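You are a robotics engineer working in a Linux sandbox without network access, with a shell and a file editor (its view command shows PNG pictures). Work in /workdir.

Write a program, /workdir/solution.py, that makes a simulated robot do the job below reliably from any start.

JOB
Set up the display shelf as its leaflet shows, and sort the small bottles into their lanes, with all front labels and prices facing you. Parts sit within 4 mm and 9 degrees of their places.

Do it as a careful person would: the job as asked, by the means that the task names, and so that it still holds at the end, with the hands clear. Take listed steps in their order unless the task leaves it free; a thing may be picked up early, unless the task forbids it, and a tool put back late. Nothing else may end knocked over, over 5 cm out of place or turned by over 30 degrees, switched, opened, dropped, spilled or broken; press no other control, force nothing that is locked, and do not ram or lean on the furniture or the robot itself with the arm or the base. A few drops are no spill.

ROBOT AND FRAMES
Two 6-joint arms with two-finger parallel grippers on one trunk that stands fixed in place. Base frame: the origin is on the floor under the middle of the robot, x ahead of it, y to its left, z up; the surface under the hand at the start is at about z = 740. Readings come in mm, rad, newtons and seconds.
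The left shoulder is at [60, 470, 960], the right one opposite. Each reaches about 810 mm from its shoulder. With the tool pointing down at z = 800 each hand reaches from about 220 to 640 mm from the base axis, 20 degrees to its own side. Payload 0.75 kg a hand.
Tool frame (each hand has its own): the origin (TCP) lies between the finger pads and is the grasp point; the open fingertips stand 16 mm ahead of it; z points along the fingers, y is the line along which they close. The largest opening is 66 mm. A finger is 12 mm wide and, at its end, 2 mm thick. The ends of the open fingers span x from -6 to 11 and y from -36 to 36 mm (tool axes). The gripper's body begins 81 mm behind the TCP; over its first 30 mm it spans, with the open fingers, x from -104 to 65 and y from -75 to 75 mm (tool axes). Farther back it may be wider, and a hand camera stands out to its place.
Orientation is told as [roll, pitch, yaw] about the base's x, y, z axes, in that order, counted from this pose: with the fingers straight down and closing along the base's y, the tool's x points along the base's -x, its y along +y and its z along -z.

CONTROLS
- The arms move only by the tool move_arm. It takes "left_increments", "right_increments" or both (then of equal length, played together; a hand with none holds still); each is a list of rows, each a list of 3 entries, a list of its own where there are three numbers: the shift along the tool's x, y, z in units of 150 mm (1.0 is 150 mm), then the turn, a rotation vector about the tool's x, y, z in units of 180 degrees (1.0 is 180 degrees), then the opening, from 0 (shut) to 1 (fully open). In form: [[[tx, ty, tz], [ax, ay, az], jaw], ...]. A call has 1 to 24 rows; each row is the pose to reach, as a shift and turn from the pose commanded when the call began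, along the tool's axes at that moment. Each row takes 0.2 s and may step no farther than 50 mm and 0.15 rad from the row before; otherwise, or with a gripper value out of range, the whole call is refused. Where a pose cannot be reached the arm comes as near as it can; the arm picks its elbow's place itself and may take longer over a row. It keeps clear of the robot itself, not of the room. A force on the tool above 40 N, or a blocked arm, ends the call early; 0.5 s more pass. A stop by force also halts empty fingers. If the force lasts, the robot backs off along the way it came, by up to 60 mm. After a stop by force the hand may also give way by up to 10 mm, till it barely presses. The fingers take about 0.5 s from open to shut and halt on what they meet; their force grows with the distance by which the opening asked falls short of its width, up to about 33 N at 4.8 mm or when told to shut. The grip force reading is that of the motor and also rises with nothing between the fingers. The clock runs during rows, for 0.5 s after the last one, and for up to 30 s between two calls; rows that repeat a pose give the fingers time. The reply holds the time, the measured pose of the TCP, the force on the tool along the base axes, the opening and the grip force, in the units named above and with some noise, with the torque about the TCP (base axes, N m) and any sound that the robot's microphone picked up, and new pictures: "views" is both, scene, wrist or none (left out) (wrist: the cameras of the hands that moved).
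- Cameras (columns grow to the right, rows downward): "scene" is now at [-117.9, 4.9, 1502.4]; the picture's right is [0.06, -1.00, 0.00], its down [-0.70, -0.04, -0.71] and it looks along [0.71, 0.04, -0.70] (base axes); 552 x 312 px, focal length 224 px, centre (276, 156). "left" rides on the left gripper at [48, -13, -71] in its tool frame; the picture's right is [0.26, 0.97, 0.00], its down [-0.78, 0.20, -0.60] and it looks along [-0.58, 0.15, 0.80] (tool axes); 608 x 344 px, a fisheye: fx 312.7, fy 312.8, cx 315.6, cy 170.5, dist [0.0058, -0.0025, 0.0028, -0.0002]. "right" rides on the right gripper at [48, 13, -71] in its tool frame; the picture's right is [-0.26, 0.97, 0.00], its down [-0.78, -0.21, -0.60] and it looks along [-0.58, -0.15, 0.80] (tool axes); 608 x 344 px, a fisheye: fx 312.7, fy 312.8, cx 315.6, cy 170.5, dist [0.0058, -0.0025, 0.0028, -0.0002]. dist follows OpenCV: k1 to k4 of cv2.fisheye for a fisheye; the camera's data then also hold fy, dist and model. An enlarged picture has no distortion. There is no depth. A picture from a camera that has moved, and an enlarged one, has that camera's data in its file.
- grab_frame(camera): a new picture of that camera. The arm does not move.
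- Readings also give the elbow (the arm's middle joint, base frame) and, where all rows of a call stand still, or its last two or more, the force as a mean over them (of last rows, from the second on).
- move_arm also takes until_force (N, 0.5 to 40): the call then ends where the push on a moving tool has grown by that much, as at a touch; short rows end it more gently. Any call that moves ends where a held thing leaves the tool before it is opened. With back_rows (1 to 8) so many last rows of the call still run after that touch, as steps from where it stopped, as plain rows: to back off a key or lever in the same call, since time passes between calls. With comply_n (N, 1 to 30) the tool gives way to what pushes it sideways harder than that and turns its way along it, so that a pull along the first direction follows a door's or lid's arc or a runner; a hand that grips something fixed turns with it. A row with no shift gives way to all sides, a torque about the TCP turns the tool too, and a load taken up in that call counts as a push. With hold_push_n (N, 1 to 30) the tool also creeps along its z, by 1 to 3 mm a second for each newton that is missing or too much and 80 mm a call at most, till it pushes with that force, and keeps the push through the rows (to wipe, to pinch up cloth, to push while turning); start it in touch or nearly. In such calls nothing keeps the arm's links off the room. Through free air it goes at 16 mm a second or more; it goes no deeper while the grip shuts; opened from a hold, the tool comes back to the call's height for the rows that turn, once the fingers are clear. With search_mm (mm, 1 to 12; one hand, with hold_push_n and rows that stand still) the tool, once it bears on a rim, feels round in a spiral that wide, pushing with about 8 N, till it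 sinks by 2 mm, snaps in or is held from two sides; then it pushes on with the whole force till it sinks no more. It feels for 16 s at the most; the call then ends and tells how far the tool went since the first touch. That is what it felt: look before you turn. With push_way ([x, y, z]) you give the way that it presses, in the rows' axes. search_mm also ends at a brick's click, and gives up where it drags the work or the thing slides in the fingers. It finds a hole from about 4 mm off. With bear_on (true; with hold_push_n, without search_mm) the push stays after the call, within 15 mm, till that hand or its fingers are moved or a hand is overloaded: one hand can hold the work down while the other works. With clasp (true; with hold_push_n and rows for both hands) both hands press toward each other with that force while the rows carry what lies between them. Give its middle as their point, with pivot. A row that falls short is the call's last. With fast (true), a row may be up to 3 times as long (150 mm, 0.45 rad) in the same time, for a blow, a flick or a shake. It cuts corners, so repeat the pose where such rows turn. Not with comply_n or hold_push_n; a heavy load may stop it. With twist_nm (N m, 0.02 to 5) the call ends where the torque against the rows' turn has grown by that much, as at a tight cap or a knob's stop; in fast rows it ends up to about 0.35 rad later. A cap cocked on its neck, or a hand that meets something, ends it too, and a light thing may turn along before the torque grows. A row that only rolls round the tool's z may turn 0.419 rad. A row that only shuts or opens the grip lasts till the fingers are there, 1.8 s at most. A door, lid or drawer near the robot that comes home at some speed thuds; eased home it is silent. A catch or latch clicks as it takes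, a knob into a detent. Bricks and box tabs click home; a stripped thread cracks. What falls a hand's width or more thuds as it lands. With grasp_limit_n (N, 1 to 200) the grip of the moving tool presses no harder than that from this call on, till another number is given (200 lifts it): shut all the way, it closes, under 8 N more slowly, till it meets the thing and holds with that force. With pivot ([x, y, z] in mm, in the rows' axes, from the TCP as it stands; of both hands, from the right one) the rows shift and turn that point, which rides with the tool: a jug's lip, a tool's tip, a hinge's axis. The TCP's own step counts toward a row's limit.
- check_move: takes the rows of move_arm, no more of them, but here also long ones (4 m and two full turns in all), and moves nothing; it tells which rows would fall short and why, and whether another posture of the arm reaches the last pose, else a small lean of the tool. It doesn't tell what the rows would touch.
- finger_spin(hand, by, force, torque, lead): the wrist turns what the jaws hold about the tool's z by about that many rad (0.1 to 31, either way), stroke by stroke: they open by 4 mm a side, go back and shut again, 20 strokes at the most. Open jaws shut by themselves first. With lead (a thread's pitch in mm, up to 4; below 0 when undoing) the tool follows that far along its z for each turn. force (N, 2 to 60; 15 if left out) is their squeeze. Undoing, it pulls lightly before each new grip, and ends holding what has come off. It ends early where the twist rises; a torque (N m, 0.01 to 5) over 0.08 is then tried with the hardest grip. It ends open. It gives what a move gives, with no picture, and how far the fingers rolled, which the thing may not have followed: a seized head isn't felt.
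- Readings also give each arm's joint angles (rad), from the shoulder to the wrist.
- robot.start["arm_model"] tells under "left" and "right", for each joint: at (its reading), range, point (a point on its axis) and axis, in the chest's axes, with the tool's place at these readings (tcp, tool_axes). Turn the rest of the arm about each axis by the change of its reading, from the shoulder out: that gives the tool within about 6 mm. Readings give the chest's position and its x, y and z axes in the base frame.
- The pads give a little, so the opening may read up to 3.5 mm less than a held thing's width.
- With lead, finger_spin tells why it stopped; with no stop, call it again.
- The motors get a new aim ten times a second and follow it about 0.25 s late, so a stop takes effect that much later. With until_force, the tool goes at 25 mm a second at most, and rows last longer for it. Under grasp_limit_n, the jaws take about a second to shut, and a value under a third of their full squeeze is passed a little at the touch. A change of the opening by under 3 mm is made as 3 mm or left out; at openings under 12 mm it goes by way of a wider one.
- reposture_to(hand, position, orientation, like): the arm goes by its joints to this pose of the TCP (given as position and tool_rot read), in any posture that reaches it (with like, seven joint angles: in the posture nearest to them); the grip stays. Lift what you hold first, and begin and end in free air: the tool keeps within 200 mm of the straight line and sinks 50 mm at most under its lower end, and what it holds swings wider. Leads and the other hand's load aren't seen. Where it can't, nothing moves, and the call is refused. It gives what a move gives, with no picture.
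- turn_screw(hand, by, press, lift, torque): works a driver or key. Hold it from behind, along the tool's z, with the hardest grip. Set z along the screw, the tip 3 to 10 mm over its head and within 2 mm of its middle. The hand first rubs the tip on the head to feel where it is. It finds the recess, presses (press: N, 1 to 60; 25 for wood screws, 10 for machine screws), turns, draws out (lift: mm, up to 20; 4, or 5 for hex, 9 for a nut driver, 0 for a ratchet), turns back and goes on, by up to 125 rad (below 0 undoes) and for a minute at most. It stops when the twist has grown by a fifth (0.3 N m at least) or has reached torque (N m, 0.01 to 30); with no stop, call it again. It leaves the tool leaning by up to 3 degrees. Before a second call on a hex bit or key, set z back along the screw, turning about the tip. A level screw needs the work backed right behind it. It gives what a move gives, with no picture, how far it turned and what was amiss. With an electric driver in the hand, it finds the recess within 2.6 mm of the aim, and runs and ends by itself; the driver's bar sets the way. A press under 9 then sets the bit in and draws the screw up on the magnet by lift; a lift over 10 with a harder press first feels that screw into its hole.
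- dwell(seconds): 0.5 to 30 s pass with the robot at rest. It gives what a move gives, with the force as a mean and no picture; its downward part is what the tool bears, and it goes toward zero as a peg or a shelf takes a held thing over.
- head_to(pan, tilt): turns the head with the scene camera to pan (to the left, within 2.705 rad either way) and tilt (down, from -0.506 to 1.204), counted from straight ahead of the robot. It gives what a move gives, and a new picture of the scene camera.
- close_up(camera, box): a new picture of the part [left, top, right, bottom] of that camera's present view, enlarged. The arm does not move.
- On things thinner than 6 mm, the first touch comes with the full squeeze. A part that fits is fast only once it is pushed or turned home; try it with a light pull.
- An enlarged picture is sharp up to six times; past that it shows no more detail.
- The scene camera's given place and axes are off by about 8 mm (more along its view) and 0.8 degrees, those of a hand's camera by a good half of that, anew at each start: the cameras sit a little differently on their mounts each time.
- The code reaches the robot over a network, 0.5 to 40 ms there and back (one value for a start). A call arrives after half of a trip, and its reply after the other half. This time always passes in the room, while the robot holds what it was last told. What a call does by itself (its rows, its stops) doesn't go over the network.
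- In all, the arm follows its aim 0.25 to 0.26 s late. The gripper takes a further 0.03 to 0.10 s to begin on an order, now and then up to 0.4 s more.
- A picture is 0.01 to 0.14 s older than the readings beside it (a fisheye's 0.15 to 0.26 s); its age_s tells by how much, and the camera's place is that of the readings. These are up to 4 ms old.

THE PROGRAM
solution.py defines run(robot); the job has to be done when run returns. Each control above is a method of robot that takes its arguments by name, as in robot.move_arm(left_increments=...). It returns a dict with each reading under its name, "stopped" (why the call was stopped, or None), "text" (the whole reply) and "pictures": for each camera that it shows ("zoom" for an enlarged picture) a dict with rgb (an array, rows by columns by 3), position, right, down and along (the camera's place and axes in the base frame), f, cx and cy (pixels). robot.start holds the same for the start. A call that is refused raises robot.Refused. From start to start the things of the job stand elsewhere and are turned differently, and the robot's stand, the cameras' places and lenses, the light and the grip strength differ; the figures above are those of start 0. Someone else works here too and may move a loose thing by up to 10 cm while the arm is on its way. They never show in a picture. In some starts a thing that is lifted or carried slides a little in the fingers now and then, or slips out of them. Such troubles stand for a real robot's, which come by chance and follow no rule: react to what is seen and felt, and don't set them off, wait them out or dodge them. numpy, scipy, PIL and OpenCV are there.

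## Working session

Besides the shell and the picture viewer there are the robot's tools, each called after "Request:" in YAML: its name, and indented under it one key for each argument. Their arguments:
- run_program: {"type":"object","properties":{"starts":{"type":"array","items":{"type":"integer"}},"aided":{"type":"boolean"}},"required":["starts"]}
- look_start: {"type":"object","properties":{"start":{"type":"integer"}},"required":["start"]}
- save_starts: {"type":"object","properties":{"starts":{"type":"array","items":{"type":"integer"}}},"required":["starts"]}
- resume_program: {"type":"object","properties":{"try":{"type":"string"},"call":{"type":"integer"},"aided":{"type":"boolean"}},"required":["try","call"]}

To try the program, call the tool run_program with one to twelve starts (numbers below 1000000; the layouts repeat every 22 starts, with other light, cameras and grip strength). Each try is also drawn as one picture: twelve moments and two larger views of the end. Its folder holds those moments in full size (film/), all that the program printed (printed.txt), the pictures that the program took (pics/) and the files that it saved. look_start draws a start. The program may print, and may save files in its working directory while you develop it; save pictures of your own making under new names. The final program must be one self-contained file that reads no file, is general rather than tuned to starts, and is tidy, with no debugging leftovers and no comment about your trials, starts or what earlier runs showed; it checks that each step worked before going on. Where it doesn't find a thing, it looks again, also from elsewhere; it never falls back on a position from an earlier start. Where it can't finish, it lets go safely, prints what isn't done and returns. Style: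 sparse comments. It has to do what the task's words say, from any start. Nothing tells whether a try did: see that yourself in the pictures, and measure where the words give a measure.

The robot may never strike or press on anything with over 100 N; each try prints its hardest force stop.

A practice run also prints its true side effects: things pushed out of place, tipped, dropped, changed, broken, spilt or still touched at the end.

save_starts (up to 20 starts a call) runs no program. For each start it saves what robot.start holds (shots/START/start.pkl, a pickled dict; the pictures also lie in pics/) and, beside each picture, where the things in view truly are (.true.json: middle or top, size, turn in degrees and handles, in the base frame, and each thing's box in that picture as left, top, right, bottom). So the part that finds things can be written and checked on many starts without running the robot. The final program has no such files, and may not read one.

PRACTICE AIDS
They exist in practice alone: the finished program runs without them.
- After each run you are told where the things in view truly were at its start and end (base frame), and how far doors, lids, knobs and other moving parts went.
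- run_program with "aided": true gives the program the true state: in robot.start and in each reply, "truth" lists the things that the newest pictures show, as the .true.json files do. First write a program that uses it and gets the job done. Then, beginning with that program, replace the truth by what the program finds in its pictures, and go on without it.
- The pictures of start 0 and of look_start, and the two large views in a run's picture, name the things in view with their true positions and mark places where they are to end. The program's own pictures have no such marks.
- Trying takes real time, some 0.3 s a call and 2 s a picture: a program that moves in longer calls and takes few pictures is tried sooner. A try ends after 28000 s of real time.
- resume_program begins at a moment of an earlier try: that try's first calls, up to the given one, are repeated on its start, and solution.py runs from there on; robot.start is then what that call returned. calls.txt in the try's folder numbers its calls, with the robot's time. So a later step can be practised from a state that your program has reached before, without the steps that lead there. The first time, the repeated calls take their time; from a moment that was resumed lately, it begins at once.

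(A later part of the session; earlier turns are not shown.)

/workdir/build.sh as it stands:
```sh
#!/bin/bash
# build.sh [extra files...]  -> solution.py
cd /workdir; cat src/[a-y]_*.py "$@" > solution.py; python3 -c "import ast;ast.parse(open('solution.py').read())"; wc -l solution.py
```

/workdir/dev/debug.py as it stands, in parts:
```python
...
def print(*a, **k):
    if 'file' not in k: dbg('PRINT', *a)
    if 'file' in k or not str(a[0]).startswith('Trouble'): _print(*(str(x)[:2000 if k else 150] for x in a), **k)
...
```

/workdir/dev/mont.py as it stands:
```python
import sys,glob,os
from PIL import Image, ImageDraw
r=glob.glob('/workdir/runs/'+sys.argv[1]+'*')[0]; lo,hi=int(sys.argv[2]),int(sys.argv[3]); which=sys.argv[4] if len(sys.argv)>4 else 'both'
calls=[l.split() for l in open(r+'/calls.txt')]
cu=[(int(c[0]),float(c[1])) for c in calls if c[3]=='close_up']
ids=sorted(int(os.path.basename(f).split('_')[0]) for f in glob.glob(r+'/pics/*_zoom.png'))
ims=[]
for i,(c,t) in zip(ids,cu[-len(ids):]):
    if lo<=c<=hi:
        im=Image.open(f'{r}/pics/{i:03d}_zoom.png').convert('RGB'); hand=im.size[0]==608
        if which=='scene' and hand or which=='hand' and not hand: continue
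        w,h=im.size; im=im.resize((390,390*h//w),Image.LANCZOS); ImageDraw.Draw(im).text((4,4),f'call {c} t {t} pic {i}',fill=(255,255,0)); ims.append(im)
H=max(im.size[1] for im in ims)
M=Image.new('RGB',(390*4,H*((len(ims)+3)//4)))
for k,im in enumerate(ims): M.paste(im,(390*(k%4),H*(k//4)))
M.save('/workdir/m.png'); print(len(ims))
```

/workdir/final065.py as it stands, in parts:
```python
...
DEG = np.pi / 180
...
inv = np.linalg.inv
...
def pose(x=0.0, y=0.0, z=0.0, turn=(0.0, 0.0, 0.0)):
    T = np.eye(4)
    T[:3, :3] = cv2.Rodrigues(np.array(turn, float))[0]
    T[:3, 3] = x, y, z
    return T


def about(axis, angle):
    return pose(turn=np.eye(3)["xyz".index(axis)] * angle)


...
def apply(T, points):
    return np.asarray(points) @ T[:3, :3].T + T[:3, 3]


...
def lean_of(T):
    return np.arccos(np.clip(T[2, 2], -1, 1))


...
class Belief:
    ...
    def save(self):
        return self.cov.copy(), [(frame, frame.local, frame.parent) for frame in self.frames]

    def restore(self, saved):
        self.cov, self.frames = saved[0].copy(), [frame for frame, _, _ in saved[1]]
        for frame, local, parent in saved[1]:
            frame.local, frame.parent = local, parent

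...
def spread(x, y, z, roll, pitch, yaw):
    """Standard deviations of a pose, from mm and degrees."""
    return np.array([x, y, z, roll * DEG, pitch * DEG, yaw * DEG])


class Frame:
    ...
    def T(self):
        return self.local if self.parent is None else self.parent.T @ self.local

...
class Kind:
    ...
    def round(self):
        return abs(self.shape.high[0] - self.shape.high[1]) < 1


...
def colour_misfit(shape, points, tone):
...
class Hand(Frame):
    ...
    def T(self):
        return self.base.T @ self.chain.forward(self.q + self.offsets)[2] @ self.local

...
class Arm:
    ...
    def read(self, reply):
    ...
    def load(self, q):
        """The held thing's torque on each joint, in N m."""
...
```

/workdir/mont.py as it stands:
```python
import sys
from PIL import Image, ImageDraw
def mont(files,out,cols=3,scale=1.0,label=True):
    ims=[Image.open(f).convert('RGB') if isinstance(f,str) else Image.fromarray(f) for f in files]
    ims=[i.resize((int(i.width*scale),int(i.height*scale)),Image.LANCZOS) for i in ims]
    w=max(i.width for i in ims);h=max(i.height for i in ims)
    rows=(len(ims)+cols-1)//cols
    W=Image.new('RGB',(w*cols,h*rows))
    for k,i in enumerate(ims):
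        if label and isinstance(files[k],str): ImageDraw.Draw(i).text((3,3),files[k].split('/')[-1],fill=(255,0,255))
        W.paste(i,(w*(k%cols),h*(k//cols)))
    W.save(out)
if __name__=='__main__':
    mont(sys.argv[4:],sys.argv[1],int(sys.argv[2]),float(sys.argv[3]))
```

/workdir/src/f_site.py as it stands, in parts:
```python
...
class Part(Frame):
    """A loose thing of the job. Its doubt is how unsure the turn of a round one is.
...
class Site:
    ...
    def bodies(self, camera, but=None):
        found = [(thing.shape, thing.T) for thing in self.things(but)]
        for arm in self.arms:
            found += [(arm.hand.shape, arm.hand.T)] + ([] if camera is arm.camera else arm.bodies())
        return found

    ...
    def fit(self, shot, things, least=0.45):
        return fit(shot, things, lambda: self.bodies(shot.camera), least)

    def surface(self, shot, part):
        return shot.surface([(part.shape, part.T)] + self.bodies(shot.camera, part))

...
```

```bash
cd /workdir; cat src/b_products.py; cat dev/upset.py; cat dev/ev2.py; cat dev/debug.py; cat dev/snap.py; cat dev/fromsnap.py
```

```text
BOTTLES = [
    bottle(
        "toilet cleaner", (-1.0, -0.5), (0, 8.8, 140), 24,
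        [turned(TEAL, (0, 16.1, 25.4, 0, 3.5), (5, 18.3, 28, 0, 3.5), (50, 18.7, 29.2, 0, 3.5),
                (93, 18.9, 28.8, 0, 3.5), (116, 15.6, 19.6, 11.1, 2.6), (130, 12.3, 14.3, 14.1, 2.3),
                (134.6, 9, 9, 9.6, 2)),
         turned(CREAM, (134.6, 12.2, 12.2, 8.8, 2), (145, 12, 12, 8.8, 2), (153, 8.3, 8.9, 7.6, 2),
                (168, 4, 4.6, -8, 2))],
        [(-41, 52, 22.5, 89, (215, 190, 145)), (131, 229, 10.5, 87, (215, 190, 145))], [],
        spins=[a + b for a in (90, 270) for b in range(-45, 46, 15)]),
    bottle(
        "bathroom cleaner", (-1.2, -0.3), (0, 0, 158), 28,
        [turned(AMBER, (0, 15.6, 27.6, 0, 3.7), (5, 18.5, 29.3, 0, 3.7), (31.7, 16.5, 27.2, 0, 3.7),
                (112.8, 17, 26.8, 0, 3.7), (122.9, 18.5, 28.5, 0, 3.7), (136, 18.1, 28, 0, 3.7),
                (143, 17.3, 20, 0, 2.6), (147.7, 13)),
         turned(STEEL, (147.7, 14.7), (170, 13))],
        [(-56, 56, 25, 85, SOOT), (-56, 56, 85, 115, (185, 210, 180)), (127, 233, 26, 109, SOOT)],
        [(-45, 45, 64, 79, (120, 125, 120)), (139, 221, 33, 50, (190, 185, 180))]),
    bottle(
        "bleach", (-0.2, 0), (0, 0, 174), 25.5,
        [turned(MINT, (0, 20.2), (5, 23.1), (79.5, 23.1), (97.1, 17.8), (109.4, 17.7), (120.8, 23.5), (142.6, 23.2),
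                (152, 19.2), (163.6, 11.2)),
         turned(PURPLE, (163.6, 12.8), (186, 12.8))],
        [(0, 360, 21.5, 73, BROWN)],
        [(-38, 38, 52.5, 60, (165, 150, 135)), (-24, 24, 27, 31.5, (100, 110, 85)), (61, 116, 39, 65, (215, 210, 200)),
         (68, 109, 45.5, 61, (135, 130, 125)), (133, 176, 28, 67, (112, 94, 80)), (182, 218, 28, 67, (112, 94, 80)),
         (241, 286, 29, 66, (112, 94, 80))]),
    bottle(
        "floor cleaner", (-0.5, 0.3), (0, 3.8, 161), 23.5,
        [turned(WHITE, (0, 14.2, 25.9, 0, 4.7), (7, 20.2, 31.5, 0, 4.7), (126, 20.3, 32.5, 0, 4.7),
                (141, 18.2, 26.8, 1.8, 4.7), (148, 14.6, 14.7, 3.5, 2), (152.2, 9.7, 9.7, 3.8, 2)),
         turned(GREEN, (152.2, 12, 12, 3.8, 2), (171, 12, 12, 3.8, 2))],
        [(-52, 23, 82.5, 108, (105, 125, 65))],
        [(29, 52, 47, 108, (125, 122, 115)), (128, 151, 47, 108, (125, 122, 115))])]
STOCK = [DIVIDER] * 3 + [GUARD] + TICKETS + BOTTLES * 3
from fromsnap import *
import json, glob, os
def pic(run, i, kind='zoom'):
    d = json.load(open(f'/workdir/runs/{run}/pics/{i:03d}_{kind}.json')); d['rgb'] = cv2.imread(f'/workdir/runs/{run}/pics/{i:03d}_{kind}.png')[..., ::-1]; return d
def zooms(run):
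    cu = [int(l.split()[0]) for l in open(f'/workdir/runs/{run}/calls.txt') if l.split()[3] == 'close_up']
    ids = sorted(int(os.path.basename(f).split('_')[0]) for f in glob.glob(f'/workdir/runs/{run}/pics/*_zoom.png'))
    return dict(zip(cu[-len(ids):], ids))
def fake_close_up(s, shots):
    L = s.lenses['scene']
    def close_up(cam, box):
        box = np.round(box); k = 552 / (box[2] - box[0]); F = L['f'] * k; C = (np.array([L['cx'], L['cy']]) - box[:2]) * k
        J = np.full((312, 552, 3), np.nan, np.float32)
        for src in sorted(shots, key=lambda x: x.f):
            r = F / src.f; im = cv2.GaussianBlur(src.rgb, (0, 0), 0.4 / r) if r < .8 else src.rgb
            P = cv2.warpAffine(im, np.c_[np.eye(2) * r, C - .5 - src.centre * r], (552, 312), borderValue=3 * [np.nan])
            both = np.isfinite(J + P); J = np.where(np.isnan(P), J, P * (J[both].sum() + 1) / (P[both].sum() + 1))
        return Shot(dict(rgb=np.nan_to_num(J), f=F, cx=C[0], cy=C[1]), cam)
    s.close_up = close_up
def plain(run, first, like, gone):
    """overview at calls first..first+3 of a run without snaps; the state is the end of run like, less some steps."""
    last = max(int(f[:-4]) for f in os.listdir(f'/workdir/runs/{like}/snap') if f.endswith('.pkl') and len(f) < 9)
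    job = from_snap(like, last); s = job.site; Z = zooms(run); s.lenses['scene'] = pic(run, 1, 'scene')
    for k in gone: s.parts.remove(job.steps[k].part); job.steps[k].part = None
    s.camera.reset(camera_pose(s.lenses['scene']), spread(10, 10, 12, .8, .8, .8))
    shots = []
    while first + len(shots) in Z: shots.append(Shot(pic(run, Z[first + len(shots)]), s.camera))
    tiles = iter(shots); s.close_up = lambda *a: next(tiles); view = s.overview(); fake_close_up(s, [view] + shots[4:])
    for _ in range(2): r = s.fit(view, s.landmarks()[:1] + s.parts, 0.3)
    for f in s.fixtures.values():
        if f.name != 'shelf': f.loosen(UPRIGHT * 2); s.fit(view, [f], .4)
    s.shelved = set(STOCK)
    return job, view
def snapped(run, i):
    job = from_snap(run, i); s = job.site; view, d = load(run, i)
    s.lenses['scene'] = pic(run, 1, 'scene') if os.path.exists(f'/workdir/runs/{run}/pics/001_scene.json') else s.lenses['scene']
    s.camera.reset(d['cam'], spread(.2, .2, .2, .02, .02, .02)); view.camera = s.camera; shots = [view]; k = i - 9999
    while os.path.exists(f'/workdir/runs/{run}/snap/{k}.png'): shots.append(load(run, k)[0]); k += 1
    fake_close_up(s, shots); s.shelved = set(STOCK)
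    return job, view, d
from upset import *
for first in map(int, sys.argv[1:]):
    job,view=plain('067_start389',first,'051_start301',[19]); s=job.site; kind=BOTTLES[3]
    t=time.time(); places=s.fallen_places(view); print('%.0fs'%(time.time()-t))
    for k,T in places:
        n=len(s.parts); s.find_fallen(view,[(k,T)],0.6); p=s.parts[n:] 
        print(apply(T,(0,0,80)).round(), round(lean_of(T)/DEG), [(apply(q.T,(0,0,80)).round(), round(lean_of(q.T)/DEG), round(s.fit(s.closer(view,q),[q]) or 0,2)) for q in p])
        if p and first>1200:
            t=time.time(); h=job.plan(p[0],[job.steps[19].seat]); print('   plan',h and (h.arm.side,round(h.cost,1),h.end is not None and h.end[:3,3].round()),'%.0fs'%(time.time()-t))
        del s.parts[n:]
    n=len(s.parts); s.find_bottles(view); print('standing',[(q.T[:3,3].round(), round(s.fit(s.closer(view,q),[q]) or 0,2)) for q in s.parts[n:]])


# ================================================================ dev only
import pickle, traceback, os, sys
np.set_printoptions(suppress=True, precision=1, linewidth=200)
_LOG = open('log.txt', 'w', buffering=1); _S = dict(n=0, t=0., truth=[], shots=0, site=None, t0=time.time())
os.makedirs('snap', exist_ok=True)
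def dbg(*a): print('[%d %.0f]' % (_S['n'], _S['t']), *a, file=_LOG)
def lean_of(T): return np.arccos(np.clip(T[2, 2], -1, 1))
def six(T): return np.r_[T[:3, 3], turn_of(T) / DEG]
class Spy:
    def __init__(s, r): s.r, s.start, s.Refused = r, r.start, r.Refused
    def __getattr__(s, name):
        def call(**k):
            _S['n'] += 1
            r = getattr(s.r, name)(**k); _S['t'] = r.get('time', _S['t']); _S['last'] = r
            if r.get('truth'): _S['truth'] = r['truth']
            if r.get('stopped') or any(w in r['text'] for w in ('reach', 'sound', 'thud', 'heard')): dbg('TEXT', r['stopped'], [l for l in r['text'].split('\n') if not l.startswith(('left_', 'right_', 'chest', 'head', 'time'))])
            return r
        return call
def true_err(part):
    c = apply(part.T, (0, 0, part.shape.high[2] / 2)); w = part.name.split()
    ts = [t for t in _S['truth'] if w[0] in t['name'] and ('ticket' in t['name']) == ('ticket' in part.name)]
    if not ts: return ''
    t = min(ts, key=lambda t: norm(c - t['centre']))
    if norm(c - t['centre']) > 25: return ''
    return 'est-true %s yaw %.0f tilt %.0f/%s' % (c - t['centre'], (yaw_of(part.T) / DEG - t['yaw'] - 90 + 180) % 360 - 180, lean_of(part.T) / DEG, t.get('tilt'))
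def _wrap(cls, name, after=None, before=None):
    f = getattr(cls, name)
    def g(*a, **k):
        c = before(*a, **k) if before else None
        r = f(*a, **k)
        if after: after(c, r, *a, **k)
        return r
    setattr(cls, name, g)
def _snap(shot):
    s = _S['site']
    if s is None or not hasattr(shot, 'id'): return
    fr = list(s.fixtures.values()) + s.parts
    pickle.dump(dict(f=shot.f, centre=shot.centre, cam=shot.camera.T, name=shot.camera.name, things=[(t.name, t.T) for t in fr], truth=_S['truth'], q={a.side: (a.hand.q, a.way, a.camera.local, a.shoulder) for a in s.arms},
        arms=[(a.side, a.hand.T, a.width, [T for _, T in a.bodies()], fr.index(a.held) if a.held in fr else None) for a in s.arms]), open('snap/%d.pkl' % shot.id, 'wb'))
def _shot(c, shot, site, *a, **k):
    _S['site'] = site; shot.id = _S['n'] if shot.size[0] < 700 else 10000 + _S['n']
    cv2.imwrite('snap/%d.png' % shot.id, shot.rgb[..., ::-1].astype(np.uint8)); _snap(shot)
_wrap(Site, 'close_up', _shot); _wrap(Site, 'overview', _shot)
_fit = fit
def fit(shot, things, bodies, least, keep=True):
    A = inv(shot.camera.T) @ things[0].T; C = shot.camera.T; t = time.process_time()
    r = _fit(shot, things, bodies, least)
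    d = six(inv(A) @ inv(shot.camera.T) @ things[0].T) if len(things) == 1 else six(inv(C) @ shot.camera.T)
    if keep:
        dbg('   fit', shot.camera.name, things[0].name if len(things) == 1 else '%d things' % len(things), r and round(r, 2), *(['FAIL'] if r is None or r < least else [d]), true_err(things[0]) if isinstance(things[0], Part) else '', '%.1fs' % (time.process_time() - t))
        _snap(shot)
    return r
def _go(c, r, arm, goal, pace=1., free=True, **k):
    dbg('      go', arm.side, goal[:3, 3].round(), 'err', arm.hand.T[:3, 3] - goal[:3, 3], turn_of(arm.hand.T @ inv(goal)) / DEG, 'w', arm.width, '' if free else 'F%s' % _S['last'].get(arm.side + '_force'))
_wrap(Arm, 'go', _go)
_wrap(Arm, 'grip', lambda c, r, arm, o, *a, **k: dbg('   grip', arm.side, o, arm.width, _S['last'].get(arm.side + '_finger_force'), 'shift', six(inv(c) @ arm.hand.T)), lambda arm, *a, **k: arm.hand.T)
_wrap(Handler, 'pick', None, lambda job, arm, part, grasp, hold: dbg('PICK' + ' FALLEN' * bool(part.fallen), arm.side, part.name, six(part.T).round(), 'tool z', (part.T @ grasp)[:3, 2].round(2).tolist(), 'x', (part.T @ grasp)[:3, 0].round(2).tolist(), 'at', grasp[:3, 3].round(), 'room %.2f' % arm.solve((part.T @ grasp)[None])[1][0]))
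_wrap(Handler, 'carry', None, lambda job, arm, seat: dbg('CARRY', arm.side, arm.held.name, six(seat.T).round()))
_wrap(Handler, 'put', None, lambda job, arm, seat: dbg('  put'))
_wrap(Handler, 'look_at_held', lambda L, r, job, arm: (apart(L, arm.held.local)[0] > 4 or apart(L, arm.held.local)[1] > .05) and dbg('SLID', six(inv(L) @ arm.held.local)), lambda job, arm: arm.held.local)
_wrap(Handler, 'release', lambda p, r, job, arm, seat: dbg('DONE', p.name, six(inv(seat.T) @ p.T), true_err(p), 'wall %.0f cpu %.0f' % (time.time() - _S['t0'], time.process_time())),
      lambda job, arm, seat: dbg('   release', foot_error(arm.held, seat).ravel(), six(inv(seat.T) @ arm.held.T)[3:]) or arm.held)
_wrap(Handler, 'find_swung', lambda L, r, h, arm: dbg('SWUNG', six(inv(L) @ arm.held.local), 'lean %.0f' % (lean_of(arm.held.T) / DEG), 'pads', apply(inv(arm.held.local), PADS), true_err(arm.held)), lambda h, arm: arm.held.local)
_wrap(Handler, 'drag', lambda c, r, h, arm, part, *a: dbg('DRAGGED FALLEN', six(part.T).round(), true_err(part)), lambda h, arm, part, grasp, move: dbg('DRAG FALLEN', arm.side, part.name, six(part.T).round(), grasp[:3, 3].round(), 'to', six(move).round()))
_wrap(Job, 'plan', lambda t, h, job, part, *a: dbg('  plan', part.name, h and round(h.cost, 1), '%.1fs' % (time.process_time() - t)), lambda *a: time.process_time())
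_wrap(Site, 'read_label', lambda y, r, s, shot, p: dbg('   label %.0f doubt %.0f' % ((yaw_of(p.T) - y) / DEG, p.doubt / DEG)), lambda s, shot, p: yaw_of(p.T))
_wrap(Site, 'search', lambda c, r, s, v, *a: dbg('SEARCH', v.id, r, len(s.fixtures), {k.name for k in STOCK if s.lacks(k)}, s.order))
def _rev(c, r, job):
    dbg('REVIEW', ' '.join('%s' % (s.part and '%.1f/%.0f' % min((apart(s.part.T @ pose(z=s.part.shape.high[2] / 2), e.T @ pose(z=s.part.shape.high[2] / 2))[0].round(1), apart(s.part.T, e.T)[1] / DEG) for e in both_ways(s.kind, [s.seat]))) for s in job.steps), 'shelf', six(job.site.fixtures['shelf'].T))
_wrap(Job, 'review', _rev)
_print = print
def print(*a, **k):
    if 'file' not in k: dbg('PRINT', *a)
    if 'file' in k or not str(a[0]).startswith('Trouble'): _print(*(str(x)[:2000 if k else 150] for x in a), **k)
_run = run
def run(robot):
    try: _run(Spy(robot))
    except Exception: dbg(traceback.format_exc()); _print(traceback.format_exc()[-400:])
from lib import *
KINDS={k.name:k for k in [DIVIDER,GUARD,*TICKETS,*BOTTLES]}
KINDS.update({k.name.split()[0]+' ticket':k for k in TICKETS})
def shape_of(n): return KINDS[n].shape if n in KINDS else stand_shape(*STANDS[n]) if n in STANDS else {'platform':PLATFORM,'shelf':SHELF,'leaflet':LEAFLET}.get(n,TRAY)
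def load(run,i,B=None):
    d=pickle.load(open(f'/workdir/runs/{run}/snap/{i}.pkl','rb'));B=B or Belief()
    s=Shot(dict(rgb=cv2.imread(f'/workdir/runs/{run}/snap/{i}.png')[...,::-1],f=d['f'],cx=d['centre'][0]+.5,cy=d['centre'][1]+.5),Frame(B,d['cam'],spread(.3,.3,.3,.05,.05,.05),name=d['name']))
    d['th']=[types.SimpleNamespace(name=n,T=T,shape=shape_of(n)) for n,T in d['things']]
    d['rob']=[]
    for side,T,w,bs,held in d['arms']: d['rob']+=[(finger_shape(w),T)]+([] if side==d['name'] else list(zip((PALM,LINK,LINK),bs)))
    return s,d
if __name__=='__main__':
    ims=[];sc=float(sys.argv[2])
    for a in sys.argv[3:]:
        s,d=load(sys.argv[1],int(a.rstrip('r')))
        ims.append(cv2.resize(s.rgb.astype(np.uint8),None,fx=sc,fy=sc,interpolation=cv2.INTER_AREA) if a[-1]=='r' else overlay(s,d['th'],[(t.shape,t.T) for t in d['th']]+d['rob'],sc))
    mont(ims,'/workdir/m.png',min(len(ims),max(1,int(1900/(608*sc)))))
from plansim import *
def from_snap(run,i):
    st=pickle.load(open('/workdir/shots/0/start.pkl','rb')); job=Job(Fake(st)); s=job.site; B=s.belief; Z=np.zeros(6)
    d=pickle.load(open(f'/workdir/runs/{run}/snap/{i}.pkl','rb')); fr=[]
    for n,T in d['things']:
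        if n in KINDS: s.parts.append(Part(B,KINDS[n],T,Z)); fr.append(s.parts[-1])
        else: s.fixtures[n]=Frame(B,T,Z,None,shape_of(n),n); fr.append(s.fixtures[n])
    for a,(side,T,w,_,held) in zip(s.arms,d['arms']):
        a.hand.q=d['q'][side][0]; a.hand.shape=finger_shape(w); a.width=w
        for _ in range(3): a.hand.pin(None,T,spread(.1,.1,.1,.02,.02,.02))
        if held is not None: p=a.held=fr[held]; p.origin=s.seat_under(p); p.reset(inv(a.hand.T)@p.T,Z,a.hand)
    s.order=[0,1,2,3]; s.bare=np.array(list(itertools.product(range(230,351,20),range(-300,301,20),[TABLE_Z])))
    job.steps=job.leaflet_steps()
    for st in job.steps: st.part=next((p for p in s.parts if p.kind is st.kind and st.met_by(p,4,8)),None)
    return job
```

```bash
cd /workdir; ls runs | tr '\n' ' ' | cut -c1-3000; echo; for r in runs/05*; do [ -f $r/log.txt ] && echo $r $(ls $r/snap | wc -l); done; grep -n -A14 "CARRY.*bathroom cleaner \[" runs/051_start301/log.txt | head -60 | cut -c1-170
```

```text
003_start3 004_start3 005_start3 006_start1 006_start3 006_start8 007_start3 008_start3 009_start3 010_start25 010_start3 011_start12 011_start47 012_start66 012_start68 012_start71 012_start74 012_start76 012_start79 012_start83 012_start87 013_start1 013_start3 014_start0 014_start1 014_start3 014_start5 015_start100 015_start105 015_start107 015_start88 015_start90 015_start96 016_start100 016_start105 016_start107 016_start88 016_start90 016_start96 017_start100 017_start114 017_start116 017_start125 017_start128 017_start96 018_start135 018_start139 018_start141 018_start142 018_start145 018_start153 019_start141 019_start145 019_start165 019_start168 019_start170 019_start174 020_start168 021_start168 022_start165 022_start168 022_start177 022_start181 022_start194 022_start206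 023_start220 023_start223 023_start232 023_start235 023_start237 023_start241 024_start14 024_start3 025_start0 025_start14 025_start3 025_start5 026_start0 026_start10 026_start5 026_start8 027_start0 027_start1 027_start10 027_start2 028_start0 028_start1 028_start10 028_start5 029_start0 029_start1 029_start5 029_start8 030_start242 030_start243 030_start244 030_start245 030_start246 030_start247 031_start248 031_start249 031_start250 031_start251 031_start252 031_start253 032_start254 032_start255 032_start256 032_start257 032_start258 032_start259 033_start257 034_start257 035_start260 035_start261 035_start262 035_start263 036_start260 036_start261 036_start262 036_start264 037_start260 037_start263 037_start264 037_start265 038_start266 038_start267 038_start276 038_start279 038_start282 038_start286 039_start290 039_start291 039_start293 039_start295 039_start297 039_start299 040_start290 041_start290 042_start290 043_start290 044_start290 045_start290 046_start290 047_start290 048_start290 049_start290 050_start290 051_start301 051_start308 051_start312 051_start320 052_start312 053_start312 054_start0 054_start26 054_start4 054_start7 055_start0 055_start4 055_start7 056_start0 056_start4 056_start7 057_start4 057_start7 057_start9 058_start330 058_start334 058_start337 058_start342 059_start331 059_start339 059_start345 059_start348 060_start18 061_start1 061_start13 061_start20 061_start8 062_start2 062_start9 063_start1 063_start8 064_start18 064_start5 065_start354 065_start355 065_start357 065_start358 066_start360 066_start362 066_start363 066_start365 066_start366 066_start368 066_start369 066_start371 067_start372 067_start373 067_start374 067_start375 067_start378 067_start381 067_start383 067_start386 067_start389 067_start392 

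runs/051_start301 1352
runs/051_start308 1138
runs/051_start312 508
runs/051_start320 1172
runs/054_start0 142
runs/054_start26 144
runs/054_start4 144
runs/054_start7 142
runs/055_start0 146
runs/055_start4 176
runs/055_start7 142
runs/056_start0 158
runs/056_start4 208
runs/056_start7 370
runs/057_start4 188
runs/057_start7 158
runs/057_start9 186
1256:[586 736] CARRY left bathroom cleaner [590. 143. 757.  -0.  -0.  -1.]
1257-[587 740]       go left [654. 550. 947.] err [-1.   0.7 -4.9] [0.1 0.3 0.1] w 28.1 
1258-[589 740]    fit left 4 things 0.83 [-0.   0.1 -0.1  0.1  0.1 -0. ]  0.1s
1259-[589 740]    fit scene bathroom cleaner 0.88 [ 0.5  0.   0.1  0.  -0.2 -0.2]  0.0s
1260-[589 740]    fit left bathroom cleaner 0.84 [ 0.1 -0.1 -0.  -0.  -0.   0. ]  0.0s
1261-[589 740]    fit scene bathroom cleaner 0.87 [ 0.5  0.1  0.1  0.1 -0.2 -0.2]  0.0s
1262-[589 740]    fit left bathroom cleaner 0.84 [ 0.1 -0.1 -0.  -0.  -0.   0. ]  0.0s
1263-[590 742]       go left [624. 484. 982.] err [ 0.3 -0.2 -1.5] [-0.1  0.2  0.1] w 28.1 
1264-[592 742]    fit left 4 things 0.77 [-0.1 -0.  -0.4 -0.2 -0.1  0. ]  0.1s
1265-[592 742]    fit scene bathroom cleaner 0.88 [ 0.5  0.2 -0.3  0.1 -0.2 -0. ]  0.0s
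1266-[592 742]    fit left bathroom cleaner 0.85 [ 0.1  0.1  0.   0.  -0.   0. ]  0.0s
1267-[592 742]    fit scene bathroom cleaner 0.88 [ 0.5  0.2 -0.3  0.1 -0.2 -0. ]  0.1s
1268-[592 742]    fit left bathroom cleaner 0.85 [ 0.1  0.1  0.   0.  -0.   0. ]  0.0s
1269-[593 747]       go left [ 532.  464. 1017.] err [ 1.3 -0.5  0.9] [ 0.  -0.4 -0.2] w 28.1 
1270-[594 752]       go left [ 439.  444. 1053.] err [-1.1 -0.2  1. ] [-0.2 -0.3  0.1] w 28.1 
--
1361:[642 816] CARRY right bathroom cleaner [290.   0. 740.  -0.  -0. -90.]
1362-[643 818]       go right [ 563. -137.  948.] err [ 0.6  0.7 -0.7] [-0.1 -0.2  0.1] w 28.4 
1363-[645 818]    fit right 4 things 0.71 [ 0.4 -0.   0.  -0.1 -0.1 -0.1]  0.1s
1364-[645 818]    fit scene bathroom cleaner 0.81 [ 0.2  0.2  0.1  0.  -0.  -0.2]  0.0s
1365-[645 818]    fit right bathroom cleaner 0.92 [-0.  -0.1 -0.  -0.  -0.   0.1]  0.0s
1366-[645 818]    fit scene bathroom cleaner 0.81 [ 0.2  0.1  0.2  0.  -0.  -0.2]  0.1s
1367-[645 818]    fit right bathroom cleaner 0.92 [-0.1 -0.2 -0.1 -0.  -0.   0.1]  0.0s
1368-[646 822]       go right [ 421. -101.  985.] err [-0.6 -0.6  1.7] [ 0.2 -0.  -0.4] w 28.4 
1369-[648 822]    fit right 4 things 0.69 [-0.3  0.2 -0.1 -0.1  0.3 -0.2]  0.1s
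1370-[648 822]    fit scene bathroom cleaner 0.88 [ 0.2 -0.3 -0.3 -0.1 -0.1  0.4]  0.0s
1371-[648 822]    fit right bathroom cleaner 0.88 [ 0.2 -0.2  0.5 -0.1 -0.   0. ]  0.0s
1372-[648 822]    fit scene bathroom cleaner 0.88 [ 0.2 -0.3 -0.3 -0.1 -0.1  0.5]  0.1s
1373-[648 822]    fit right bathroom cleaner 0.88 [ 0.2 -0.3  0.5 -0.1 -0.   0. ]  0.0s
1374-[649 826]       go right [294.  -4. 932.] err [0.1 0.5 2.6] [ 0.3 -0.1 -0.3] w 28.4 
1375-[651 826]    fit right 4 things 0.84 [ 0.7  0.8 -0.5 -0.1  0.3  0.4]  0.1s
--
1429:[677 864] CARRY left bathroom cleaner [542. 143. 757.   0.  -0.  -1.]
1430-[678 867]       go left [293.   0. 991.] err [-0.3 -0.2 -2. ] [-0.   0.2 -0.1] w 28.1 
1431-[680 867]    fit left 4 things 0.68 [ 0.1 -0.1  0.1 -0.  -0.   0. ]  0.1s
1432-[680 867]    fit scene bathroom cleaner 0.72 [ 0.  -0.2  0.1 -0.   0.  -0.2]  0.0s
1433-[680 867]    fit left bathroom cleaner 0.75 [-0.4  0.1  0.1  0.   0.1  0.1]  0.1s
1434-[680 867]    fit scene bathroom cleaner 0.72 [ 0.1 -0.2  0.1 -0.   0.  -0.2]  0.1s
1435-[680 867]    fit left bathroom cleaner 0.75 [-0.4  0.1  0.1  0.   0.1  0.1]  0.1s
1436-[681 873]       go left [517. 133. 995.] err [-1.  -0.8  2.8] [-0.6  0.   0.1] w 28.1 
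1437-[683 873]    fit left 4 things 0.84 [-0.1 -0.1  0.1  0.  -0.  -0.1]  0.1s
1438-[683 873]    fit scene bathroom cleaner 0.81 [ 0.9  0.8  2.3  0.2 -0.3  0.1]  0.0s
1439-[683 873]    fit left bathroom cleaner 0.63 [-1.3 -0.  -0.3 -0.   0.1  0. ]  0.1s
1440-[683 873]    fit scene bathroom cleaner 0.83 [ 0.4  0.7  2.8  0.2 -0.3  0.2]  0.1s
1441-[683 873]    fit left bathroom cleaner 0.63 [-0.9 -0.  -0.7 -0.  -0.1  0. ]  0.1s
1442-[683 873]    fit scene bathroom cleaner 0.86 [ 0.   1.1  3.   0.3 -0.3  0.3]  0.1s
1443-[683 873]    fit left bathroom cleaner 0.64 [-0.5 -0.2 -0.9 -0.  -0.1  0. ]  0.1s
--
1505:[715 909] CARRY right bathroom cleaner [494. 144. 757.   0.  -0.  -1.]
1506-[716 914]       go right [ 637. -314. 1100.] err [-0.6 -0.4 -0.3] [ 0.2 -0.1  0. ] w 28.3 
1507-[718 914]    fit right 4 things None FAIL  0.0s
1508-[718 914]    fit scene bathroom cleaner 0.84 [ 0.6  0.2 -0.2 -0.1 -0.1 -0.2]  0.0s
1509-[718 914]    fit right bathroom cleaner 0.59 [-0.2  0.5  0.2  0.   0.  -0. ]  0.0s
1510-[718 914]    fit scene bathroom cleaner 0.84 [ 0.7  0.1 -0.2 -0.1 -0.1 -0.2]  0.1s
1511-[718 914]    fit right bathroom cleaner 0.6 [-0.4  0.5  0.2  0.1  0.1 -0.1]  0.0s
1512-[718 914]    fit scene bathroom cleaner 0.84 [ 0.8  0.  -0.3 -0.1 -0.1 -0.4]  0.1s
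1513-[718 914]    fit right bathroom cleaner 0.62 [-0.4  0.6  0.3  0.1  0.1 -0.1]  0.1s
1514-[719 918]       go right [ 550.  -93. 1099.] err [-0.   0.3  4.2] [ 0.7 -0.1 -0.2] w 28.3 
1515-[720 922]       go right [ 464.  129. 1098.] err [-0.3  1.   3. ] [ 0.7 -0.2  0.2] w 28.3 
1516-[720 922]       go right [ 464.  129. 1098.] err [-0.3  1.   3. ] [ 0.7 -0.2  0.2] w 28.3 
```

```bash
cd /workdir; cat src/b_models.py | sed -n 1,163p
```

```text
# ---------------------------------------------------------------- models of the things
# A thing's own axes: origin under its middle, front toward -x, y to the left, z up.
# The shelf's origin lies on the table under the middle of the guard's slot.

WOOD, CARD, SLATE, WHITE = (150, 116, 86), (146, 112, 80), (84, 92, 106), (228, 224, 222)
GREY, GLASS, RED, BLACK, INK = (150, 150, 152), (196, 200, 206), (196, 44, 42), (4, 4, 4), (70, 70, 76)
TEAL, AMBER, MINT, SOOT = (20, 120, 130), (225, 150, 20), (180, 220, 200), (62, 70, 64)
CREAM, STEEL, PURPLE, GREEN, BROWN = (240, 212, 175), (80, 92, 94), (135, 80, 190), (105, 130, 55), (85, 62, 48)

LANE, DECK, STAND_FLOOR, TRAY_FLOOR, SLOT_DEPTH = 78.0, 16.6, 8.1, 4.0, 12.0
LANES = LANE * np.array([1.5, 0.5, -0.5, -1.5])
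TICKET_X, DIVIDER_X, BOTTLE_XS = -25.0, 86.8, (134.7, 86.8, 38.9)
PADS, TIPS = np.array([3.6, 0, 7]), np.array([3.6, 0, 16])  # the middles of the finger pads and tips, in tool axes
DOWN = about("y", np.pi)


def pocket(x, y, width, length, floor, colour):
    """A slot along y with a lead-in; width and length are halves of its inside."""
    top, wall, bevel = floor + SLOT_DEPTH - 0.1, 3.15, 1.25
    return moved(paired("x", block(width, width + wall, -length - wall, length + wall, floor, top, colour,
                                   (bevel, 0, 0, 0, 3)))
                 + paired("y", block(-width, width, length, length + wall, floor, top, colour, (0, 0, bevel, 0, 3))),
                 x, y)


def shelf_shape():
    lofts = [block(-34.6, 173.3, -167.4, 167.4, 1.1, DECK, SLATE),
             block(168.1, 171.6, -154.1, 154.1, DECK, 51.1, SLATE)]
    lofts += paired("y", block(9.2, 171.6, 154.1, 157.8, DECK, 51.1, SLATE),
                    block(-2.5, 2.5, 162.0, 166.2, DECK, 42.5, WHITE, (0, 0, 1.85, 0, 3)),
                    *paired("x", block(2.5, 9.1, 154.0, 166.2, DECK, 42.5, WHITE, (1.85, 0, 0, 0, 3))))
    lofts += paired("x", block(2.5, 5.65, -154.0, 154.0, DECK, 24.5, WHITE, (1.4, 0, 0, 0, 2.5)))
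    for y in LANES:
        lofts += pocket(TICKET_X, y, 2.45, 32.55, DECK, WHITE)
        right, left = (-154.1 if y < -LANE else y - 36.55), (154.1 if y > LANE else y + 36.55)
        bevel = (0, 0, 1.4 * (y > -LANE), 1.4 * (y < LANE), 2.5)
        lofts += [block(x0, x1, right, left, DECK, 28.5, WHITE, bevel) for x0, x1 in ((6.1, 15.1), (158.8, 168.1))]
    return Shape(*lofts)


def stand_shape(depth, width, kinds, slots):
    lofts = [block(-depth, depth, -width, width, 0, STAND_FLOOR, GREY)]
    for x, y in slots:
        lofts += pocket(x, y, 3.0, kinds[0].shape.high[1] + 1, STAND_FLOOR, GREY)
    return Shape(*lofts, slack=0.3)


def tray_shape(depth=81.0, width=134.0, height=24.0):
    return Shape(block(-depth, depth, -width, width, 0, TRAY_FLOOR, CARD),
                 *paired("x", block(depth - 3, depth, -width, width, 0, height, CARD)),
                 *paired("y", block(-depth, depth, width - 3, width, 0, height, CARD)), slack=1.0)


def leaflet_shape():
    """The page with its plan of the lanes and its top row of drawings."""
    drawing = [[(x, y, z) for y, z in ((196, 208), (174, 240), (104, 224), (122, 194))] for x in (-0.2, 0)]
    lofts = [block(0, 2, -210, 210, 0, 297, WHITE), block(-0.2, 0, -155, -46, 12, 80, INK), (drawing, INK)]
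    for y in (-100, -200.5, -301):
        lofts += moved([(drawing, GREY)], 0, y)
    return Shape(*((apply(LEAFLET_PAGE, rings), colour) for rings, colour in lofts), slack=1.5)


def slab(length, height, low_radius, top_radius, colour):
    outline = []
    for k, radius in enumerate((low_radius, low_radius, top_radius, top_radius)):
        y, z = (length / 2 - radius) * (1, -1, -1, 1)[k], (radius, height - radius)[k > 1]
        for angle in -np.pi / 2 * (k + np.linspace(0, 1, 2 + int(radius ** 0.6))):
            outline.append((y + radius * np.cos(angle), z + radius * np.sin(angle)))
    return [[(x, y, z) for y, z in outline] for x in (-2, 2)], colour


def turned(colour, *sections):
    """A loft through sections: (z, radius) or (z, half depth, half width, y of the middle, squareness)."""
    angles = np.arange(20) * np.pi / 10
    rings = []
    for z, depth, *rest in sections:
        width, middle, power = rest or (depth, 0, 2)
        x, y = np.cos(angles), np.sin(angles)
        size = (np.abs(x) ** power + np.abs(y) ** power) ** (-1 / power)
        rings.append(np.c_[depth * x * size, middle + width * y * size, np.full(len(x), z)])
    return rings, colour


@functools.lru_cache(maxsize=64)
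def finger_shape(opening):
    y = opening / 2
    tip, waist = rect(-1.4, 8.7, y - 0.1, y + 0.9, 15.8), rect(-16.0, 17.05, y + 3.9, y + 20.05, -26.05)
    root = [waist, rect(-27, 32, y + 6, y + 26, -44), rect(-29, 34, y + 7, y + 30, -54),
            rect(-22, 28, y + 7, y + 30, -76)]
    return Shape(*paired("y", ([tip, waist], BLACK), (root, None)))


PALM = Shape(block(-24, 26, -78, 78, -102, -74), block(-36, 36, -36, 36, -225, -102), block(36, 66, -28, 28, -100, -66),
             ([rect(-116, -58, -24, 24, -102), rect(-116, -30, -24, 24, -124), rect(-80, -30, -24, 24, -148)], None))
LINK = Shape(block(-45, 45, -40, 40, -35, 335))
PLATFORM = Shape(block(-60, 180, -760, 760, 0, 92, INK), *paired("y", block(-10, 130, 400, 540, 92, 200)), slack=2.0)
SHELF, TRAY = shelf_shape(), tray_shape()
LEAFLET_PAGE = pose(z=6) @ about("y", 28.5 * DEG)
PLAN_LANES, PLAN_ROWS = (-62.5, -88, -113.5, -139), (36, 51.5, 67)
LEAFLET = leaflet_shape()


@dataclass(eq=False)
class Kind:
    """A sort of part: how it looks, the hand's poses for taking it, and the holds that these end in."""
    name: str
    shape: Shape
    grasps: np.ndarray
    holds: np.ndarray
    costs: np.ndarray
    thickness: float
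    mass: float
    reversible: bool = False
    cap: np.ndarray = None
    origin: tuple = (0, 0)

    @property
    def flat(self):
        return self.cap is None

    @property
    def round(self):
        return abs(self.shape.high[0] - self.shape.high[1]) < 1


def plate(name, outline, mass, offsets, depths, most_lean=12, reversible=False):
    """Plates are pinched from the top edge. A hand that leans out of their plane first tips them in their slot."""
    shape, grasps, holds, costs = Shape(outline, slack=0.25, shading=0.6), [], [], []
    leans = [(lean, pose(z=6) @ about("y", np.clip(lean, -9, 9) * DEG) @ pose(z=-6), lean - np.clip(lean, -9, 9))
             for lean in range(-most_lean, most_lean + 1, 3)]
    for offset, depth, tilt, spin in itertools.product(offsets, depths, range(-70, 71, 10), (-90, 90)):
        spot = pose(0, offset, shape.high[2] - depth)
        tool = about("x", tilt * DEG) @ about("z", spin * DEG) @ DOWN @ pose(*-PADS)
        for lean, tipped, rest in leans:
            grasps.append(tipped @ spot @ about("y", rest * DEG) @ tool)
            holds.append(spot @ tool)
            costs.append(norm([offset / 70, tilt / 55, lean / 8]) ** 2 + abs(lean) / 8 + (max(depths) - depth) / 6)
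    return Kind(name, shape, np.array(grasps), np.array(holds), np.array(costs), 4.0, mass, reversible)


def cap_grasps(cap, turns):
    return pose(*cap) @ [about("z", spin * DEG) @ about("y", -tilt * DEG) for spin, tilt in turns] @ DOWN @ pose(*-PADS)


def bottle(name, origin, cap, thickness, lofts, labels, lettering, spins=range(0, 360, 15)):
    """Bottles are held by the cap, with the tool spun round it and tilted. The origin is told from the middle."""
    turns = np.array(list(itertools.product(spins, (-35, -20, 0, 15, 28, 38, 46, 54, 62, 70))))
    grasps = cap_grasps(cap, turns)
    shape = Shape(*lofts, labels=labels, lettering=lettering, slack=0.4, shading=0.3)
    return Kind(name, shape, grasps, grasps, (turns[:, 1] / 50) ** 2, thickness, 0.22, False, np.array(cap), origin)


DIVIDER = plate("divider", slab(160, 55, 2, 14.5, RED), 0.04, (-50, -25, 0, 25, 50), (12, 24), reversible=True)
GUARD = plate("front guard", slab(322, 40, 0.5, 0.5, GLASS), 0.06, (-132, *range(-112, 113, 28), 132), (10, 15), 24,
              reversible=True)
TICKETS = [plate(name + " ticket", slab(64, 46, 0.5, 0.5, colour), 0.015, (-18, 0, 18), (11, 18))
           for name, colour in (("toilet cleaner", (35, 115, 120)), ("bathroom cleaner", (205, 140, 40)),
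                                ("bleach", (150, 205, 155)), ("floor cleaner", (225, 212, 188)))]
STANDS = {"divider stand": (44.8, 95.3, [DIVIDER] * 3, [(-34, 0), (0, 0), (34, 0)]),
          "ticket stand": (44.6, 94.9, TICKETS, list(itertools.product((-24, 24), (-48, 48)))),
          "guard stand": (25.0, 174.4, [GUARD], [(0, 0)])}
```

```bash
cd /workdir; ./build.sh; cat dev/lib.py | head -30; cat > dev/side.py <<'EOF'
from fromsnap import *
import os, re
def probe(run, i):
    shot, d = load(run, i)
    held = [a for a in d['arms'] if a[4] is not None]
    if d['name'] != 'scene' or not held: return
    k = held[0][4]; name, T = d['things'][k]; kind = KINDS[name]
    if kind.flat or kind.round or lean_of(T) > .3: return
    B = shot.camera.belief
    others = [(t.shape, t.T) for j, t in enumerate(d['th']) if j != k] + d['rob']
    part = Part(B, kind, T, spread(1, 1, 1, .7, .7, 2)); bodies = lambda: [(part.shape, part.T)] + others
    start = B.save(); out = []
    for flip in (0, 1):
        part.local = T @ pose(*kind.cap) @ about('z', flip * np.pi) @ pose(*-kind.cap)
        share = fit(shot, [part], bodies, 0.3) or 0
        pts, tone = shot.surface(bodies())
        out += [share, colour_misfit(kind.shape, pts, tone)]
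        B.restore(start)
    eye = apply(inv(T), shot.camera.T[:3, 3])
    return name, np.arctan2(eye[1], -eye[0]) / DEG, len(pts), *out, T[:3, 3]
if __name__ == '__main__':
    rows = []
    for run in sys.argv[1:]:
        lines = open(f'/workdir/runs/{run}/log.txt').read().split('\n')
        for j, l in enumerate(lines):
            if l.endswith('  put'):
                n = int(re.match(r'\[(\d+)', l)[1])
                for i in range(n, n - 6, -1):
                    if os.path.exists(f'/workdir/runs/{run}/snap/{i}.pkl') and pickle.load(open(f'/workdir/runs/{run}/snap/{i}.pkl', 'rb'))['name'] == 'scene':
                        r = probe(run, i)
                        if r: rows.append((run, i, *r))
                        break
    for r in sorted(rows, key=lambda r: (r[2], abs(r[3]))):
        print(r[0][-3:], r[1], r[2][:5], 'view %4.0f n %4d  same %.2f %.2f  flip %.2f %.2f   dshare %.2f dcol %.2f' % (*r[3:9], r[5] - r[7], r[8] - r[6]), r[9].round())
EOF
cd dev; python3 side.py 051_start301 051_start308 051_start320 039_start290 039_start291 039_start293 039_start295 2>&1 | tail -90
```

```text
2449 solution.py
import os; os.environ["OMP_NUM_THREADS"]="1"; os.environ["OPENBLAS_NUM_THREADS"]="1"
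import sys, glob, pickle, types, time
sys.path.insert(0,'/workdir')
for _f in sorted(glob.glob('/workdir/src/[a-y]_*.py')): exec(compile(open(_f).read(),_f,'exec'))
from mont import mont
np.set_printoptions(suppress=True,precision=2,linewidth=170)
def reading(r,h):
    T=pose(*r[h+'_position']);T[:3,:3]=Rotation.from_euler('xyz',r[h+'_tool_rot']).as_matrix()@np.diag([-1.,1,-1]);return T
def campose(c):
    T=pose(*c['position']);T[:3,:3]=Rotation.from_matrix(np.array([c['right'],c['down'],c['along']]).T).as_matrix();return T
def six(T): return np.r_[T[:3,3],turn_of(T)/DEG]
def overlay(shot,things,bodies,s=1):
    shot.smooth=cv2.GaussianBlur(shot.rgb,(0,0),.7)
    im=cv2.resize(shot.rgb.astype(np.uint8),None,fx=s,fy=s,interpolation=cv2.INTER_CUBIC)
    o=Outline(shot,[(t.shape,t.T) for t in things],bodies,most=2000)
    if len(o.pixels):
        off,w=o.measure(o.pixels,3)
        for p,a,b in zip((o.pixels+.5)*s-.5,off,w):
            cv2.circle(im,(int(round(p[0])),int(round(p[1]))),1,(0,255,0) if b>.3 and abs(a)<1 else (255,255,0) if b>.3 else (255,0,255),-1)
    return im
Traceback (most recent call last):
  File "/workdir/dev/side.py", line 24, in <module>
    lines = open(f'/workdir/runs/{run}/log.txt').read().split('\n')
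            ~~~~^^^^^^^^^^^^^^^^^^^^^^^^^^^^^^^^
FileNotFoundError: [Errno 2] No such file or directory: '/workdir/runs/039_start290/log.txt'
```

```bash
cd /workdir; for r in runs/0[23]*; do [ -f $r/log.txt ] && echo -n "$(basename $r):$(ls $r/snap 2>/dev/null | wc -l) "; done; echo; cd dev; python3 side.py 051_start301 051_start308 051_start320 038_start266 038_start267 038_start276 2>&1 | tail -90
```

```text
022_start165:1054 022_start168:1058 022_start177:1144 022_start181:1070 022_start194:1192 022_start206:1086 023_start220:1044 023_start223:832 023_start232:1016 023_start235:1054 023_start237:1140 023_start241:1118 024_start14:0 024_start3:0 025_start0:0 025_start14:0 025_start3:0 025_start5:0 026_start0:0 026_start10:0 026_start5:0 026_start8:0 027_start0:0 027_start1:0 027_start10:0 027_start2:0 028_start0:0 028_start1:0 028_start10:0 028_start5:0 029_start0:0 029_start1:0 029_start5:0 029_start8:0 030_start242:1044 030_start243:1132 030_start244:1060 030_start245:1218 030_start246:1124 030_start247:988 031_start248:1074 031_start249:1032 031_start250:994 031_start251:1016 031_start252:1108 031_start253:968 035_start260:1294 035_start261:1184 035_start262:1106 035_start263:1226 036_start260:1170 036_start261:1034 036_start262:1158 036_start264:1308 037_start260:1696 037_start263:1562 037_start264:238 037_start265:1616 
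Traceback (most recent call last):
  File "/workdir/dev/side.py", line 24, in <module>
    lines = open(f'/workdir/runs/{run}/log.txt').read().split('\n')
            ~~~~^^^^^^^^^^^^^^^^^^^^^^^^^^^^^^^^
FileNotFoundError: [Errno 2] No such file or directory: '/workdir/runs/038_start266/log.txt'
```

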